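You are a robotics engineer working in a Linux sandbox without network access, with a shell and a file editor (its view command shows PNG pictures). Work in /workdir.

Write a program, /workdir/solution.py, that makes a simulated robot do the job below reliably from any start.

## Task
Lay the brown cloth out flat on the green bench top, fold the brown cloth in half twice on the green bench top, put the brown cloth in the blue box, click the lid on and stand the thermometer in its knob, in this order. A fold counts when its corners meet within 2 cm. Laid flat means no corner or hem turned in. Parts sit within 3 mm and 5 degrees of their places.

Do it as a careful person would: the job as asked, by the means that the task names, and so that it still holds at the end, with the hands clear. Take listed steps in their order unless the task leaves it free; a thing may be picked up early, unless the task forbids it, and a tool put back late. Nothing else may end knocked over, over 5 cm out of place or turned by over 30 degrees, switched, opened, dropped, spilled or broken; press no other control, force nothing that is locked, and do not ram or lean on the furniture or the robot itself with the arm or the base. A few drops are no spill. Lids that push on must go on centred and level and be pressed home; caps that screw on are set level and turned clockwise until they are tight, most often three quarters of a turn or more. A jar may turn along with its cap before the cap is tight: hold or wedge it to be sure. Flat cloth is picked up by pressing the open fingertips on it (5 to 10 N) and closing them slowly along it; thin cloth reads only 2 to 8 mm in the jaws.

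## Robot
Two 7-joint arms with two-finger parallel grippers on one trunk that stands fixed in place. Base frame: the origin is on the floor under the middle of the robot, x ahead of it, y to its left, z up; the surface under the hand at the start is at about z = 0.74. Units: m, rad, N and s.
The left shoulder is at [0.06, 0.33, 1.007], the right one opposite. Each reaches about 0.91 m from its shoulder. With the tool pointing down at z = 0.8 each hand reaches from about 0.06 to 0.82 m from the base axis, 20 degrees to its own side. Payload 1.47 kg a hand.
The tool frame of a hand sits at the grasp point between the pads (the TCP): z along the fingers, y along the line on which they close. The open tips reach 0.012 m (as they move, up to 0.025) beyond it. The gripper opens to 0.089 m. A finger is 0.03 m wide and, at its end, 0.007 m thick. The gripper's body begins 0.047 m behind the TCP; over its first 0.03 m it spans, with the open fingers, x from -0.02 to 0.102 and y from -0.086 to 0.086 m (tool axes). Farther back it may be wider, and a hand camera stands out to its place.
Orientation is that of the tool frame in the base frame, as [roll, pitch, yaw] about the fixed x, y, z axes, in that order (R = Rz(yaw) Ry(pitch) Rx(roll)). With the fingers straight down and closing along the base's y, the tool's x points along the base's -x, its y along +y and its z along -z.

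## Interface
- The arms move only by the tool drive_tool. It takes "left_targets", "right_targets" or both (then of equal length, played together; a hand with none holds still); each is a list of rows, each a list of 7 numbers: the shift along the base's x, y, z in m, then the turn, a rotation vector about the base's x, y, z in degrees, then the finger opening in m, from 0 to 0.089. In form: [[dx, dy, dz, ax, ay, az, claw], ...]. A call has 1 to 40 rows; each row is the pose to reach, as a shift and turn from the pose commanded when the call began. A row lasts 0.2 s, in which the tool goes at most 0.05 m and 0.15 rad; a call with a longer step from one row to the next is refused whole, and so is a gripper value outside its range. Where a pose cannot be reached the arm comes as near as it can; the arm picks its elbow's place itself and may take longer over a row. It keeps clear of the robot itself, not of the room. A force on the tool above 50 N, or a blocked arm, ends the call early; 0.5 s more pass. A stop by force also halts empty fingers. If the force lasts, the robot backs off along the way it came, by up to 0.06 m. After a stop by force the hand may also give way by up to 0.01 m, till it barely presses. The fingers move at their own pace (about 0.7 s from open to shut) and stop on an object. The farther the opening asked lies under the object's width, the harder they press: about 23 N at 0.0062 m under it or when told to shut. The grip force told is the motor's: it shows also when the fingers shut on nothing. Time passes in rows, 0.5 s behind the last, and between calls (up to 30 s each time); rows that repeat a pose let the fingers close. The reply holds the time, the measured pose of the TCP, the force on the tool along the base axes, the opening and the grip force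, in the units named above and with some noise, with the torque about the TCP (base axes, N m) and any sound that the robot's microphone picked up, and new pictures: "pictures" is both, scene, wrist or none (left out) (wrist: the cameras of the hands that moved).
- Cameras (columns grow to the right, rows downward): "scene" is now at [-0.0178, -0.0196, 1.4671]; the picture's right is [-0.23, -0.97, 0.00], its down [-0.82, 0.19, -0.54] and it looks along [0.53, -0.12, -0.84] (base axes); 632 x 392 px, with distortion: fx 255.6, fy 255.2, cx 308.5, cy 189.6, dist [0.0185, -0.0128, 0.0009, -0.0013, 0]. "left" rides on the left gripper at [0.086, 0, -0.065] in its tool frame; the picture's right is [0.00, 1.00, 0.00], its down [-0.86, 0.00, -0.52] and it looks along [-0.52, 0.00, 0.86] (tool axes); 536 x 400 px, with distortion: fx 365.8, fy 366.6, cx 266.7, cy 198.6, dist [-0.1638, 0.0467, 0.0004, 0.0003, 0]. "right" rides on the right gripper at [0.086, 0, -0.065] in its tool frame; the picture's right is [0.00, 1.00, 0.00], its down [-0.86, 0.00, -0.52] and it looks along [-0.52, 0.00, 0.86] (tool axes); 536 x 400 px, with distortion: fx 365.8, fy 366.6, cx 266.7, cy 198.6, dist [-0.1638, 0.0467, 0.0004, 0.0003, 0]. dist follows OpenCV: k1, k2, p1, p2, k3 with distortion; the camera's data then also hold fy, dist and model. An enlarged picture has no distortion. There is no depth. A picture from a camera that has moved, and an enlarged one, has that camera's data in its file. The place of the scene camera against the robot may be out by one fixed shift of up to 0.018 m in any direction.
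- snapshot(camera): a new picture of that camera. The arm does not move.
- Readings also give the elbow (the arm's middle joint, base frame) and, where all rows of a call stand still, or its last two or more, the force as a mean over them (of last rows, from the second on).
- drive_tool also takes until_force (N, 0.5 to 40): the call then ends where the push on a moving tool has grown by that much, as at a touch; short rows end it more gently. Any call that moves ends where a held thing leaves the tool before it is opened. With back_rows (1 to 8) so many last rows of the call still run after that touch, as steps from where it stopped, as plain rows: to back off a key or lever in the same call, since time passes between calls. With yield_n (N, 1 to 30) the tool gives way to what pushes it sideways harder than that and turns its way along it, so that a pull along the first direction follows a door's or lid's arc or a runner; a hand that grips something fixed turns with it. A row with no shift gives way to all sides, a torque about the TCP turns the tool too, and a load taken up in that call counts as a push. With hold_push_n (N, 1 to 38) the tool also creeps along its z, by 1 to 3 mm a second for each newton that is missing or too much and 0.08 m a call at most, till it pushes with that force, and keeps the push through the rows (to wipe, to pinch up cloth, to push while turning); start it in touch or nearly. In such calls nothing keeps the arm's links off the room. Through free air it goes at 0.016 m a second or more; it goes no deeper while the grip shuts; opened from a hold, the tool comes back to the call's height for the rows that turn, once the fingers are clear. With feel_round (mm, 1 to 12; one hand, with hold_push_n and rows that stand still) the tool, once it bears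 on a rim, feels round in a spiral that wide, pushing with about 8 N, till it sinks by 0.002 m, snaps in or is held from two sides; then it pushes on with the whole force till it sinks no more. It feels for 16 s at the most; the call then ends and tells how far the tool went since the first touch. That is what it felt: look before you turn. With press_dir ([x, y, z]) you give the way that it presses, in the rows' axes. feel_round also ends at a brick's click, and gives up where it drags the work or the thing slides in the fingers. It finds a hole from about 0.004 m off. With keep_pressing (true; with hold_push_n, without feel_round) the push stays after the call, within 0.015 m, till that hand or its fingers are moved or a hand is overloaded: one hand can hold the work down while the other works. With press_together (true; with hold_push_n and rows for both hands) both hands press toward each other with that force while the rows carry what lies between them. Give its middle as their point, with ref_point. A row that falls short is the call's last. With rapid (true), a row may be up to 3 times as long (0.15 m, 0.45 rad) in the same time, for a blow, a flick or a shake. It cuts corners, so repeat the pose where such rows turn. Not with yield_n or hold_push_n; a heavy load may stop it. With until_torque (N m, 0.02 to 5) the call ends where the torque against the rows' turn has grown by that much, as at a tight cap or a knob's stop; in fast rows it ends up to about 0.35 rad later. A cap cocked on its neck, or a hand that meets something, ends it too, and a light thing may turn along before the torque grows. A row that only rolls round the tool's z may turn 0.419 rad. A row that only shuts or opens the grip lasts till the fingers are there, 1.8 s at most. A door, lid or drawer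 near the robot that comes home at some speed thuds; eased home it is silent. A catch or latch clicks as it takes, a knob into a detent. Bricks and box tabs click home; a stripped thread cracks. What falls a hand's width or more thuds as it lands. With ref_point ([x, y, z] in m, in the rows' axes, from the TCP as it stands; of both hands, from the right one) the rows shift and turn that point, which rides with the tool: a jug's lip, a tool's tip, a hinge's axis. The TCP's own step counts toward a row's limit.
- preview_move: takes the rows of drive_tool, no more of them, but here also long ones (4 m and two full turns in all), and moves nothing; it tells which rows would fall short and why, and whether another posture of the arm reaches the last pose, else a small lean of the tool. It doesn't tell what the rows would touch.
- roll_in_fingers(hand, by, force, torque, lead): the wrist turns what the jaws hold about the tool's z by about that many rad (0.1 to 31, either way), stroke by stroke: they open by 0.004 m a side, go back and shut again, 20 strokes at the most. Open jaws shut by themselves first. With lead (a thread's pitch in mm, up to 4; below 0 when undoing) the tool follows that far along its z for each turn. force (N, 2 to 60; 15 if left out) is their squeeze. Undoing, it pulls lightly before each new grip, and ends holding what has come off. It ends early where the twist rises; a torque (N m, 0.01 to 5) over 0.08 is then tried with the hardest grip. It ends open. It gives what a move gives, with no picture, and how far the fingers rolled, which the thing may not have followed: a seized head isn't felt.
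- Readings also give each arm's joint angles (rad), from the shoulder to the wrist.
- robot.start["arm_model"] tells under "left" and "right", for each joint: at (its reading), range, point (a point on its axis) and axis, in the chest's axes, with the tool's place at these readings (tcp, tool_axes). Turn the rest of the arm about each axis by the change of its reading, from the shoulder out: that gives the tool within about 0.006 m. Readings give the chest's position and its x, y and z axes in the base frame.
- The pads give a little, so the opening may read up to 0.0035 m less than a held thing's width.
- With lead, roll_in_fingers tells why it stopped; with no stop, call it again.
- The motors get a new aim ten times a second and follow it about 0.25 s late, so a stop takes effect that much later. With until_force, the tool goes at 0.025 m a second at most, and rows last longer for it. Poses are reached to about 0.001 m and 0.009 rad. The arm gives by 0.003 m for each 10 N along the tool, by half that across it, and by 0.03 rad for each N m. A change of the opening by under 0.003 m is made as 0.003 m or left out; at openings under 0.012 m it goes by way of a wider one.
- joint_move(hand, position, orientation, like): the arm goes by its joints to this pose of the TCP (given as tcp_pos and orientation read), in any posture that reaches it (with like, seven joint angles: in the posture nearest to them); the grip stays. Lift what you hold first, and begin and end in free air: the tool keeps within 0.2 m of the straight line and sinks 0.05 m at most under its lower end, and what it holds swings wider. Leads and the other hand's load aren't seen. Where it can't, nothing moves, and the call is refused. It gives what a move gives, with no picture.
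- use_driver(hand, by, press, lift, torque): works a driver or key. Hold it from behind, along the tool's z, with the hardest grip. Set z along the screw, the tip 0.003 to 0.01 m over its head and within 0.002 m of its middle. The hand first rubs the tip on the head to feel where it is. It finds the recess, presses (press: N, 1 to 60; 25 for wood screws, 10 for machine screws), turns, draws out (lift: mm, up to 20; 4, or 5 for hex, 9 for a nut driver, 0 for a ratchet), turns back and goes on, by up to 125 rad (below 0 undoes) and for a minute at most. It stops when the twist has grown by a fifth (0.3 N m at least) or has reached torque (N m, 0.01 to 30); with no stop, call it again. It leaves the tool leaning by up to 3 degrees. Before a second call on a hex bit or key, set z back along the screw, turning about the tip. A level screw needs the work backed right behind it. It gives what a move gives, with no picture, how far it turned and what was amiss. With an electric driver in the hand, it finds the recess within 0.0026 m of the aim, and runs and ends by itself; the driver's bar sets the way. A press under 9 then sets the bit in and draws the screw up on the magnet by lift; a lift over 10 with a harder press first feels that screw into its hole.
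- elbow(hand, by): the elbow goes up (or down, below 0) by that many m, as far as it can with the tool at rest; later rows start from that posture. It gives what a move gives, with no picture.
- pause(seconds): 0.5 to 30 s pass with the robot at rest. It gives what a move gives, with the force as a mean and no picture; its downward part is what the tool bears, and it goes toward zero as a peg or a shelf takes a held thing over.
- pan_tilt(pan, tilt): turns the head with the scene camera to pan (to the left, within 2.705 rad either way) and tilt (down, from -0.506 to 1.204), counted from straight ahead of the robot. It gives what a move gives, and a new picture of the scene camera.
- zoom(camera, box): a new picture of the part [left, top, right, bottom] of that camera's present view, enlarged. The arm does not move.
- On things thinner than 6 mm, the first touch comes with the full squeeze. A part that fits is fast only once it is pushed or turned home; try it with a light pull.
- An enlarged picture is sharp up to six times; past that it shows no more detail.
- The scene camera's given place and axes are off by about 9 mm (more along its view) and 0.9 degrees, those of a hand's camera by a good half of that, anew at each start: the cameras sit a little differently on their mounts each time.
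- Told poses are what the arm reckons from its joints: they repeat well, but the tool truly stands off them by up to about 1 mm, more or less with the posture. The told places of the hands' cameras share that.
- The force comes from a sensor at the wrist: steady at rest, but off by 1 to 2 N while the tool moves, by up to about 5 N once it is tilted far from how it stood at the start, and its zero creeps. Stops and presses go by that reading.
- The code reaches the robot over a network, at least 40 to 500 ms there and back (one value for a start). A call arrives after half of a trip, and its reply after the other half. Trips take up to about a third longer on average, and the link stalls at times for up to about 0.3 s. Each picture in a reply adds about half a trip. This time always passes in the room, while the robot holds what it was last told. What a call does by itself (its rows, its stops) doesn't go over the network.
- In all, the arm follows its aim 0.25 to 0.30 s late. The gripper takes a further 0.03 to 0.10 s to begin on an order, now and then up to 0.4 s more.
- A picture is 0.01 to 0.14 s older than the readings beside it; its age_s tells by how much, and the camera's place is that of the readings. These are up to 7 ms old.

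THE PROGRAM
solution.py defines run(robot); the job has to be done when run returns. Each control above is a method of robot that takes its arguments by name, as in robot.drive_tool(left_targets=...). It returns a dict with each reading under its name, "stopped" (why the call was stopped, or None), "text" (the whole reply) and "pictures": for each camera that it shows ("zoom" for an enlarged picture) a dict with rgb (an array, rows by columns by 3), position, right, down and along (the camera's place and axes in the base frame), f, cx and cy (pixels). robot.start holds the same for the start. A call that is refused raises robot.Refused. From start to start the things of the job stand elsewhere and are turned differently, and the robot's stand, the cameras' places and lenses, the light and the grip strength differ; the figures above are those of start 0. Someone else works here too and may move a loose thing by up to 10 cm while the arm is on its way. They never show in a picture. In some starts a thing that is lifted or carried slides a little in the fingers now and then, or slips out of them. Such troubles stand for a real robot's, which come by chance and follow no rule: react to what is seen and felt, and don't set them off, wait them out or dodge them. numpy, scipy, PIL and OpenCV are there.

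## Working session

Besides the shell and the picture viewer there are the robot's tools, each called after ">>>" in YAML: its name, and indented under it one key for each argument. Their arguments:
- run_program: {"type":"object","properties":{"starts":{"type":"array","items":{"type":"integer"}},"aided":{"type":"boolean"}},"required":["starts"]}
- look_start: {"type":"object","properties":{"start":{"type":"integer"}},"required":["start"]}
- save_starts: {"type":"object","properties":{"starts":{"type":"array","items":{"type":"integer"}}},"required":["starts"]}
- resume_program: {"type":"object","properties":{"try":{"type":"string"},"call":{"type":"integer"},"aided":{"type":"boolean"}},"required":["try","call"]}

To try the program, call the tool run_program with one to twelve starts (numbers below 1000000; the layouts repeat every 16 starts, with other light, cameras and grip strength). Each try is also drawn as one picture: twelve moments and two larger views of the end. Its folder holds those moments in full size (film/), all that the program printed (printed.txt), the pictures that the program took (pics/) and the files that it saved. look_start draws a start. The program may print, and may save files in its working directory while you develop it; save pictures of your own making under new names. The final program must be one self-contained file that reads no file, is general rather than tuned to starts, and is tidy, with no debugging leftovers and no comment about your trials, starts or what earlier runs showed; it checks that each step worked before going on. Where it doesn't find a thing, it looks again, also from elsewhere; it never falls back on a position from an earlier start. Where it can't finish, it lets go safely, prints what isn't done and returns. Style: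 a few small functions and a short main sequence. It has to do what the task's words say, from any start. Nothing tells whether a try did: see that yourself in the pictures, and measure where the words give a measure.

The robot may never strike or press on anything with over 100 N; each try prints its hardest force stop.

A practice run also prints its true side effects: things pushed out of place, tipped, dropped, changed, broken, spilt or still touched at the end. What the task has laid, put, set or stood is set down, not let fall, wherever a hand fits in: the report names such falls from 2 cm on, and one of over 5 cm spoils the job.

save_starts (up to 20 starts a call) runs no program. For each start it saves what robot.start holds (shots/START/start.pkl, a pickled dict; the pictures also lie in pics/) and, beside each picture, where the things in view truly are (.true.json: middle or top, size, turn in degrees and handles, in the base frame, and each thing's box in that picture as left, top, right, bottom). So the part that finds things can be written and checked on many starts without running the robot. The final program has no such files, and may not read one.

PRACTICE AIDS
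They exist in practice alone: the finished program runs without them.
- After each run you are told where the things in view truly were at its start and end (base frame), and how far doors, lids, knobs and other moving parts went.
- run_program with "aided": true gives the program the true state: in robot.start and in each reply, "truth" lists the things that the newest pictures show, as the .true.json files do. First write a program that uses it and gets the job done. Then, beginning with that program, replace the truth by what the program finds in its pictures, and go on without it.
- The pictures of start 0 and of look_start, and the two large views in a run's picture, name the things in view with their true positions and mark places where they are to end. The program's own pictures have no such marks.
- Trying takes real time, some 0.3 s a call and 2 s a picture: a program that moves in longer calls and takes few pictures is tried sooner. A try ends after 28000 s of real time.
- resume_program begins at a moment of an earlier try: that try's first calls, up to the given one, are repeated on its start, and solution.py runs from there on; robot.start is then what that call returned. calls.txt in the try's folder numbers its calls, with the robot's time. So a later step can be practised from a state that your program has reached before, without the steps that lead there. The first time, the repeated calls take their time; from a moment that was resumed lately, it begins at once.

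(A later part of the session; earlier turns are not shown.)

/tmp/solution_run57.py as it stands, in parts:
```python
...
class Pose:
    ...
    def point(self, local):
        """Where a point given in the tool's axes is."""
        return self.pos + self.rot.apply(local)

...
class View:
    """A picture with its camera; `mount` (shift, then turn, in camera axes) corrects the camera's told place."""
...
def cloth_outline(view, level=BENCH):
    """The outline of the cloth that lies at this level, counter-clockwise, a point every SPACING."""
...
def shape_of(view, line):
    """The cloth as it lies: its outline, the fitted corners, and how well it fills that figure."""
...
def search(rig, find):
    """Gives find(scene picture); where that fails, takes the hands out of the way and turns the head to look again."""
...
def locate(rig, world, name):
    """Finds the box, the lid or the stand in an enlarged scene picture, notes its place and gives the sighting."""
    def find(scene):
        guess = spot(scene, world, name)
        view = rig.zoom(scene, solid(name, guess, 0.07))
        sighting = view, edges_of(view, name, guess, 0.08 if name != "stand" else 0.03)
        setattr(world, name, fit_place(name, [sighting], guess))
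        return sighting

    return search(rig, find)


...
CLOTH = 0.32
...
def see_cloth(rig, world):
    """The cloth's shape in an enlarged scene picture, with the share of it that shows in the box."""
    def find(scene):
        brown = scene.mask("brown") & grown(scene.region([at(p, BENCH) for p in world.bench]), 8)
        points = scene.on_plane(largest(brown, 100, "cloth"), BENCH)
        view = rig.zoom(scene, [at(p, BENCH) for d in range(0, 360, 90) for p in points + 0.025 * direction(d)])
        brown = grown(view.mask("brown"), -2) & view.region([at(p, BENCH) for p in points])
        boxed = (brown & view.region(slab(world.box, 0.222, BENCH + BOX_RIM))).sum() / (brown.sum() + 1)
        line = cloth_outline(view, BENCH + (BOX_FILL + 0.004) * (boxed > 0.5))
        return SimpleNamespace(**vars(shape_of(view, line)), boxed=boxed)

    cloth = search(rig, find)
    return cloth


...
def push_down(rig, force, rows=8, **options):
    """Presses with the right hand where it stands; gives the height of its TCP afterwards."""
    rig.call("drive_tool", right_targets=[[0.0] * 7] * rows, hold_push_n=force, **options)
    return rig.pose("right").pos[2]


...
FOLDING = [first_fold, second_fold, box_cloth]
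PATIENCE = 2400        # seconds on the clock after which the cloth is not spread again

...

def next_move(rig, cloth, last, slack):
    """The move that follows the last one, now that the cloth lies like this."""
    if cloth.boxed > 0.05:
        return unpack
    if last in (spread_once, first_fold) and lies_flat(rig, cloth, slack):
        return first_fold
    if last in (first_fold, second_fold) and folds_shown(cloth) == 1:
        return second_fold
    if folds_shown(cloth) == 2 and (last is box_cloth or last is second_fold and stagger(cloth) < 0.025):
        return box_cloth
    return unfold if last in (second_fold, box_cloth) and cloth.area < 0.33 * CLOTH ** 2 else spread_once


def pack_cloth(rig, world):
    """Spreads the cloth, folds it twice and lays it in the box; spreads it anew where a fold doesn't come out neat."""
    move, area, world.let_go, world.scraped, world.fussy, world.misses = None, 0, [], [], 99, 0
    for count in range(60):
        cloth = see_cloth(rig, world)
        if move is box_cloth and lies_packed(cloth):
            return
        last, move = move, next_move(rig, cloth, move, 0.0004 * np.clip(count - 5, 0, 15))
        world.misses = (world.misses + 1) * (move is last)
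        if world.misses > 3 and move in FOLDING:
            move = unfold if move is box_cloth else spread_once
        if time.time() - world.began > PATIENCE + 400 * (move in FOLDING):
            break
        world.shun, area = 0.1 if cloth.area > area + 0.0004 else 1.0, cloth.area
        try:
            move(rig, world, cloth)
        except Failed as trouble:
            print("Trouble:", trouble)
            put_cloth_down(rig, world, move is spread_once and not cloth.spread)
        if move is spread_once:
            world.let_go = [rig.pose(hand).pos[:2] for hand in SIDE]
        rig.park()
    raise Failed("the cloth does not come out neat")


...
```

View /workdir/pics/r57c.png

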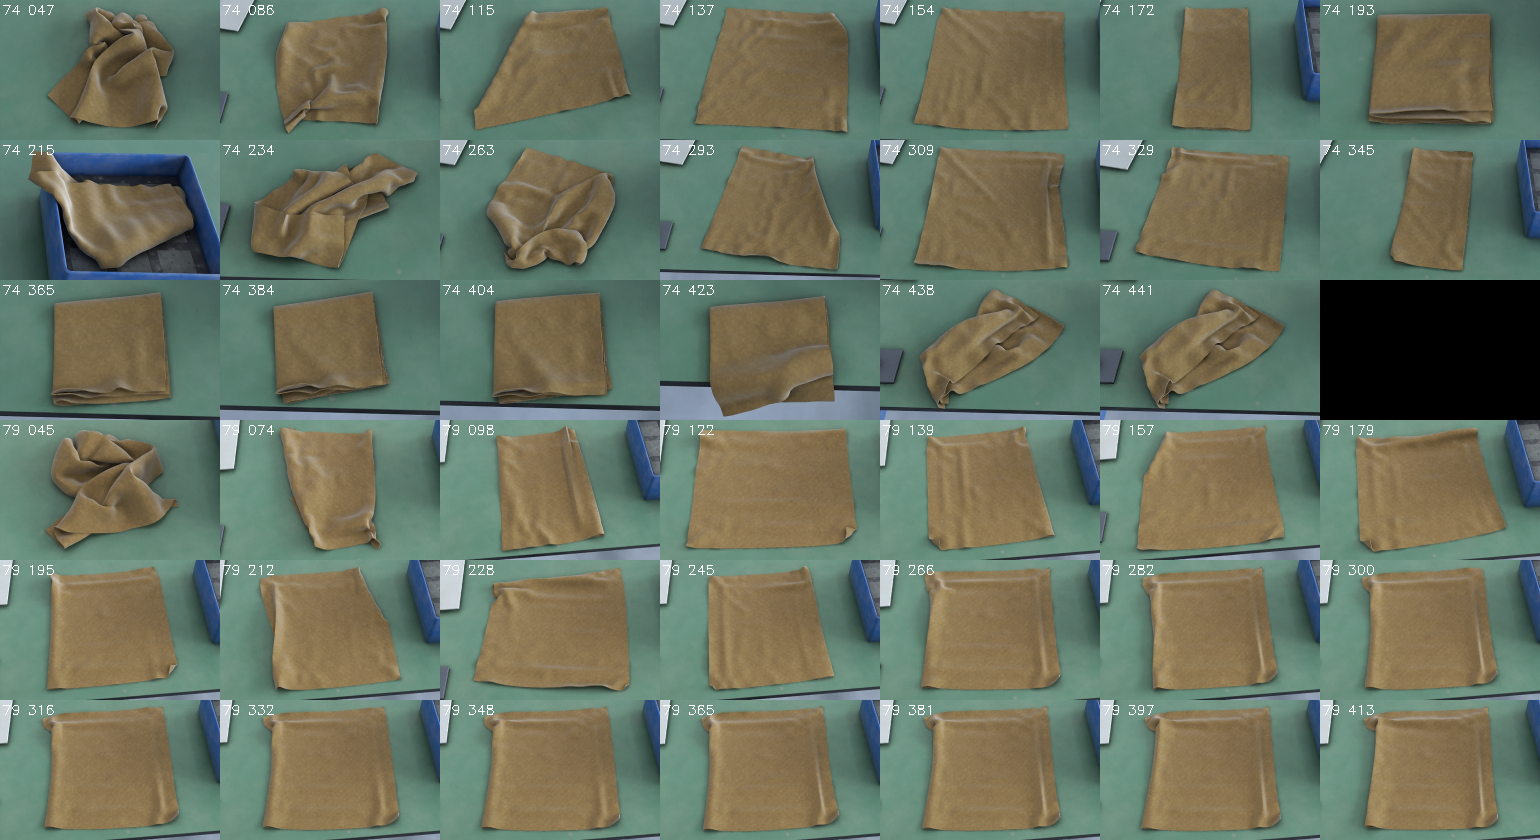

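```bash
cd /workdir; sed -n '/^def aim(/,/^def [a-z_]*(/p' solution.py | head -40; sed -n '/^def draw_out/,/^def unpack/p' solution.py | head -120; sed -n '/^def spread_once/,/^def [a-z_]*(/p' solution.py; sed -n 1196,1216p solution.py; sed -n '/^def shape_of/,/^def [a-z_]*(/p' solution.py; sed -n '/^class View/,/def through_lens/p' solution.py; cat runs/057_start79/pics/266_zoom.json | head -c 700
```

```text
def aim(world, nips):
    """Gives each pinch its pose, turned off its line no more than clearance needs; returns a cost."""
    box = solid("box", world.box)
    options = []
    for hand, n in nips.items():
        options.append([])
        for off, flip in itertools.product((0, 15, -15, 30, -30, 45, -45, 90), (90, -90)):
            pose, tilt = tilted(hand, n.point, wrist_yaw(hand, heading(n.closing) + flip + off), n.jaw)
            twist = max(abs(yaw - 150 * SIDE[hand]) for yaw in (pose.yaw, pose.yaw + n.turn))
            cost = abs(off) / 45 + abs(pose.yaw + n.turn - 90 * SIDE[hand]) / 400 + max(0, twist - 160) / 5
            cost += abs(tilt) / 60 + max(0, tilt - 33, -tilt - 12)
            room = min(gap(footprint(p), box) for p in (pose, waiting(pose, n.aside)))
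            options[-1].append((cost + 200 * max(0, 0.012 - room), pose, footprint(waiting(pose, n.aside))))

    def total(choice):
        near = gap(choice[0][2], choice[1][2]) if len(choice) > 1 else 1
        return sum(c[0] for c in choice) + 200 * max(0, 0.012 - near)

    best = min(itertools.product(*options), key=total)
    for n, (_, pose, _) in zip(nips.values(), best):
        n.pose = pose
    return total(best)


def press(rig, strokes, force, rows, **options):
def draw_out(rig, world, hand, n, pose):
    """Comes down on the cloth by feel, pinches it and lays it out at the work place."""
    rig.go({hand: [above(hand, pose), pose.but(pos=at(pose.pos, BENCH + 0.135))]})
    rig.move({hand: pose}, step=0.01, until_force=4)
    n.pose = rig.pose(hand)
    pinch(rig, {hand: n})
    trail_out(rig, world, hand)


def fetch(rig, world, cloth):
    """Takes a cloth that offers no hem by one of its tips."""
    options = []
    for tip, hand in itertools.product(cloth.tips, SIDE):
        inward = unit(tip.ahead + tip.behind)
        nips = {hand: nip(tip.pos + 0.03 * inward, across(inward), 0.04, again=0.012 * inward)}
        options.append((aim(world, nips) + tip.doubt + 20 * max(0, stretch_of(hand, tip.pos) - 0.68), hand, nips[hand]))
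    _, hand, n = min(options, key=lambda option: option[0])
    draw_out(rig, world, hand, n, n.pose.but(lean=reach_lean(hand, n.pose.pos)).placing([0, 0, TIP], at(n.point, BENCH)))


def unfold(rig, world, cloth):
    """Takes an untidy packet by its top ply, near the open corner, so that it falls open."""
    corner = min(cloth.corners, key=sum)
    inward = unit(cloth.middle - corner)
    n = nip(corner + 0.04 * inward, across(inward), again=0.008 * inward)
    aim(world, {"right": n})
    draw_out(rig, world, "right", n, n.pose)


def unpack(rig, world, cloth):
def spread_once(rig, world, cloth):
    """Hangs the cloth from a hem and lays it out."""
    plans = hem_plans(world, cloth)
    for cost, nips, turn, over_edge in plans:
        if cost < world.fussy and can_pinch(rig, nips):
            break
    else:
        return fetch(rig, world, cloth)
    world.fussy = 13
    for group in turns(nips):
        hover(rig, group, cloth)
        pinch(rig, group)
        cloth = None
        if len(group) == 1 and "left" in group:
            rig.go({"left": waiting(rig.pose("left").moved(-0.015 * UP), nips["left"].aside)})
    lay_out(rig, world, nips, turn, over_edge)
    world.scraped, world.held_far = [180] * over_edge, over_edge
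    smooth_out(rig, nips)


def side_middles(cloth, toward):


def click_home(rig, seat):
    """Lowers the lid on the box and presses it; feels round first if it stays on the rim. Tells whether it clicked."""
    heard = len(rig.sounds)
    rig.move({"right": seat.moved(-0.003 * UP)}, step=0.002, until_force=5)
    if push_down(rig, 10, 4) > seat.pos[2] + 0.006:
        push_down(rig, 12, 2, feel_round=6)
    for force in (28, 38):
        depth = seat.pos[2] - push_down(rig, force)
        if any("snap" in sound or "click" in sound for sound in rig.sounds[heard:]):
            return True
    return False


def close_box(rig, world):
    """Brings the lid within the right hand's reach, sets it on the box and presses it home."""
    locate(rig, world, "box")
    locate(rig, world, "lid")
    if stretch_of("right", world.lid) > 0.68:
        shift_lid(rig, world, np.r_[world.middle - [0, 0.03], world.box[2]])
def shape_of(view, line):
    """The cloth as it lies: its outline, the fitted corners, and how well it fills that figure."""
    corners = quadrangle(line)
    sides = np.linalg.norm(np.roll(corners, -1, 0) - corners, axis=1)
    off = np.array([cv2.pointPolygonTest(np.float32(corners), (float(x), float(y)), True) for x, y in line])
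    distances = np.linalg.norm(line[:, None] - corners, axis=2)
    rough, area = roughness(view, line), cv2.contourArea(np.float32(line))
    oblong = abs(np.exp(4j * np.radians(heading((np.roll(line, -8, 0) - np.roll(line, 8, 0)).T))).mean())
    return SimpleNamespace(view=view, line=line, rough=rough, tips=tips(line, rough), corners=corners, sides=sides,
                           middle=corners.mean(0), blunt=distances.min(0), dent=off[distances.min(1) > 0.05].max(initial=0),
                           bulge=-off.min(), area=area, spread=area > 0.55 * CLOTH ** 2 and oblong > 0.57)


def stagger(cloth):
class View:
    """A picture with its camera; `mount` (shift, then turn, in camera axes) corrects the camera's told place."""

    def __init__(self, picture, camera, mount=np.zeros(6)):
        self.camera, self.rgb = camera, np.asarray(picture["rgb"])
        self.told = np.array(picture["position"], float), Rot.from_matrix(
            np.column_stack([picture[k] for k in ("right", "down", "along")])).as_matrix()
        f = picture["f"]
        self.lens = np.array([[f, 0, picture["cx"]], [0, picture.get("fy", f), picture["cy"]], [0, 0, 1.0]])
        self.dist = np.array(picture.get("dist", np.zeros(5)), float)
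        self.correct(mount)
        smooth = cv2.GaussianBlur(self.rgb.astype(np.float32), (0, 0), 0.9) + 4
        red, blue = np.log(smooth[..., 0] / smooth[..., 1]), np.log(smooth[..., 2] / smooth[..., 1])
        greenish = (red < -0.1) & (blue < 0.02) & (red + blue < -0.25) & (smooth[..., 1] > 40)
        bench = np.median(smooth[greenish], axis=0) if greenish.mean() > 0.01 else np.array([105, 137, 118.0])
        self.red, self.blue = red - np.log(bench[0] / bench[1]), blue - np.log(bench[2] / bench[1])
        self.bright = smooth[..., 1] / bench[1]

    def correct(self, mount):
        pos, axes = self.told
        self.pos, self.axes = pos + axes @ mount[:3], axes @ Rot.from_rotvec(mount[3:]).as_matrix()

    def mask(self, colour):
        red, blue, bright = self.red, self.blue, self.bright
        return {"green": (abs(red) < 0.12) & (abs(blue) < 0.16) & (bright > 0.3),
                "blue": (blue > 0.3) & (blue - red > 0.3),
                "brown": (red > 0.22) & (red - blue > 0.3) & (bright > 0.1),
                "dark": (red > 0.1) & (blue > 0.05) & (abs(red - blue) < 0.25) & (bright < 0.85),
                "white": (red > 0.12) & (abs(red - blue - 0.1) < 0.22) & (bright > 1.0)}[colour]

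    def flat(self, pixels):
        """Pixels as points of the undistorted picture plane at distance 1."""
        pixels = np.asarray(pixels, float).reshape(-1, 1, 2)
        return cv2.undistortPointsIter(pixels, self.lens, self.dist, None, None, (3, 20, 1e-8)).reshape(-1, 2)

    def project(self, points):
        local = (np.atleast_2d(points) - self.pos) @ self.axes
        return local[:, :2] / np.maximum(local[:, 2:], 0.01)

    def through_lens(self, flat):
{"position": [-0.0087, -0.0079, 1.4747], "right": [-0.0845, -0.9964, 0.0], "down": [-0.7881, 0.0669, -0.6119], "along": [0.6097, -0.0517, -0.7909], "f": 1087.5, "cx": 378.5, "cy": 109.9, "age_s": 0.044}
```

```bash
cd /workdir; python3 - <<'EOF'
s=open('solution.py').read()
def sub(a,b):
    global s
    assert s.count(a)==1,a
    s=s.replace(a,b)
sub("    cloth = search(rig, find)\n    return cloth\n","    return search(rig, find)\n")
sub("        depth = seat.pos[2] - push_down(rig, force)\n","        push_down(rig, force)\n")
sub("PATIENCE = 2400        #","PATIENCE = 20000       #")
sub('''def next_move(rig, cloth, last, slack):''','''def is_stuck(areas):
    """Whether the last rounds have all left the same large part of the cloth tucked under."""
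    return np.ptp(areas[-4:]) < 0.02 * CLOTH ** 2 and max(areas[-4:]) < 0.95 * CLOTH ** 2


def next_move(rig, cloth, last, slack):''')
sub("move, area, world.let_go, world.scraped, world.fussy, world.misses = None, 0, [], [], 99, 0","move, areas, world.let_go, world.scraped, world.fussy, world.misses = None, [0], [], [], 99, 0")
sub('''            move = unfold if move is box_cloth else spread_once
''','''            move = unfold if move is box_cloth else spread_once
        areas.append(cloth.area)
        if move is last is spread_once and is_stuck(areas) and cloth.tips:
            move = fetch
''')
sub("        world.shun, area = 0.1 if cloth.area > area + 0.0004 else 1.0, cloth.area\n","        world.shun = 0.1 if areas[-1] > areas[-2] + 0.0004 else 1.0\n")
open('/tmp/cand.py','w').write(s)
EOF
diff /tmp/solution_run57.py /tmp/cand.py; cat > /tmp/off57.py <<'EOF'
import sys,glob,json,time,cv2,numpy as np,importlib.util
from types import SimpleNamespace as NS
def load(p):
    sp=importlib.util.spec_from_file_location('m',p); m=importlib.util.module_from_spec(sp); sp.loader.exec_module(m); return m
S=load('/tmp/cand.py'); O=load('/tmp/solution_run57.py'); real_fetch=S.fetch
def shapes(s):
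    out=[]
    for f in sorted(glob.glob(f'/workdir/runs/057_start{s}/pics/*_zoom.png')):
        im=cv2.imread(f); hsv=cv2.cvtColor(im,cv2.COLOR_BGR2HSV)
        if ((hsv[...,0]>5)&(hsv[...,0]<28)&(hsv[...,1]>60)).mean()<0.15: continue
        blue=((hsv[...,0]>100)&(hsv[...,0]<125)&(hsv[...,1]>140)).mean()
        v=S.View({**json.load(open(f[:-4]+'.json')),'rgb':im[...,::-1].copy()},'scene')
        boxed=float(blue>0.1)
        try: c=S.shape_of(v,S.cloth_outline(v,S.BENCH+(S.BOX_FILL+0.004)*boxed))
        except Exception as e: continue
        c.boxed=boxed; out.append(c)
    return out
def replay(M,cl):
    names=[]; it=iter(cl)
    for n in 'spread_once first_fold second_fold box_cloth unfold unpack fetch'.split():
        setattr(M,n,(lambda n: lambda r,w,c: names.append(n))(n))
    M.FOLDING=[M.first_fold,M.second_fold,M.box_cloth]; M.corner_is_out=lambda *a: True
    M.see_cloth=lambda r,w: next(it)
    rig=NS(park=lambda:0,pose=lambda h:NS(pos=np.zeros(3)))
    try: M.pack_cloth(rig,NS(began=time.time())); names.append('packed')
    except StopIteration: pass
    return names
for s in (64,65,66,68,69,72,73,74,77,79):
    cl=shapes(s); a,b=replay(O,cl),replay(S,cl)
    print(s,[round(100*c.area/S.CLOTH**2) for c in cl],'same' if a==b else ('differs',[i for i,n in enumerate(b) if n=='fetch']),b[-1])
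    if 'fetch' in b:
        S.draw_out=lambda r,w,h,n,p: print('   fetch:',h,n.point.round(3),p.pos.round(3),round(p.yaw),np.round(p.lean),'corners',cl[b.index('fetch')].corners.round(3).tolist())
        real_fetch(None,NS(box=np.array([0.52,-0.375,0.])),cl[b.index('fetch')])
EOF
timeout 120 python3 /tmp/off57.py
```

```text
627,628c627
<     cloth = search(rig, find)
<     return cloth
---
>     return search(rig, find)
1205c1204
<         depth = seat.pos[2] - push_down(rig, force)
---
>         push_down(rig, force)
1442c1441
< PATIENCE = 2400        # seconds on the clock after which the cloth is not spread again
---
> PATIENCE = 20000       # seconds on the clock after which the cloth is not spread again
1475a1475,1479
> def is_stuck(areas):
>     """Whether the last rounds have all left the same large part of the cloth tucked under."""
>     return np.ptp(areas[-4:]) < 0.02 * CLOTH ** 2 and max(areas[-4:]) < 0.95 * CLOTH ** 2
> 
> 
1491c1495
<     move, area, world.let_go, world.scraped, world.fussy, world.misses = None, 0, [], [], 99, 0
---
>     move, areas, world.let_go, world.scraped, world.fussy, world.misses = None, [0], [], [], 99, 0
1499a1504,1506
>         areas.append(cloth.area)
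>         if move is last is spread_once and is_stuck(areas) and cloth.tips:
>             move = fetch
1502c1509
<         world.shun, area = 0.1 if cloth.area > area + 0.0004 else 1.0, cloth.area
---
>         world.shun = 0.1 if areas[-1] > areas[-2] + 0.0004 else 1.0
64 [34, 76, 82, 98, 51, 26, 25] same unpack
65 [41, 90, 104, 54, 28, 27, 33] same unfold
66 [37, 80, 85, 89, 97, 50, 50, 26, 23] same unpack
68 [36, 88, 101, 52, 52, 27, 26] same packed
69 [33, 89, 104, 54, 28, 27] same packed
72 [33, 83, 77, 100, 51, 26, 26] same packed
73 [31, 56, 79, 96, 49, 25, 25, 22] same unpack
74 [35, 75, 69, 101, 101, 53, 27, 28, 30, 57, 85, 100, 100, 52, 27, 26, 27, 23, 40, 40] same spread_once
77 [32, 73, 91, 85, 96, 49, 26, 23] same unpack
79 [28, 60, 72, 88, 86, 96, 96, 91, 88, 91, 89, 93, 91, 92, 93, 92, 92, 91, 91, 90, 87, 83, 86, 86] ('differs', [14, 16, 18]) spread_once
   fetch: right [ 0.626 -0.142] [ 0.626 -0.142  0.765] -46 [0. 0.] corners [[0.3160000145435333, -0.1550000011920929], [0.6439999938011169, -0.1679999977350235], [0.6460000276565552, 0.1289999932050705], [0.32600000500679016, 0.12999999523162842]]
```

```bash
cd /workdir; cp /tmp/cand.py solution.py; python3 /tmp/undef.py solution.py; python3 -c "import solution; print(solution.run, solution.PATIENCE)"; grep -c "dbg\|truth\|open(" solution.py; sed -n '/^def pack_cloth/,/^def put_cloth_down/p' solution.py
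```

```text
undefined set()
unused ['__init__', '__init__', '__init__', '__init__']
<function run at 0x7f53cc12c4a0> 20000
0
def pack_cloth(rig, world):
    """Spreads the cloth, folds it twice and lays it in the box; spreads it anew where a fold doesn't come out neat."""
    move, areas, world.let_go, world.scraped, world.fussy, world.misses = None, [0], [], [], 99, 0
    for count in range(60):
        cloth = see_cloth(rig, world)
        if move is box_cloth and lies_packed(cloth):
            return
        last, move = move, next_move(rig, cloth, move, 0.0004 * np.clip(count - 5, 0, 15))
        world.misses = (world.misses + 1) * (move is last)
        if world.misses > 3 and move in FOLDING:
            move = unfold if move is box_cloth else spread_once
        areas.append(cloth.area)
        if move is last is spread_once and is_stuck(areas) and cloth.tips:
            move = fetch
        if time.time() - world.began > PATIENCE + 400 * (move in FOLDING):
            break
        world.shun = 0.1 if areas[-1] > areas[-2] + 0.0004 else 1.0
        try:
            move(rig, world, cloth)
        except Failed as trouble:
            print("Trouble:", trouble)
            put_cloth_down(rig, world, move is spread_once and not cloth.spread)
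        if move is spread_once:
            world.let_go = [rig.pose(hand).pos[:2] for hand in SIDE]
        rig.park()
    raise Failed("the cloth does not come out neat")


def put_cloth_down(rig, world, heap):
```

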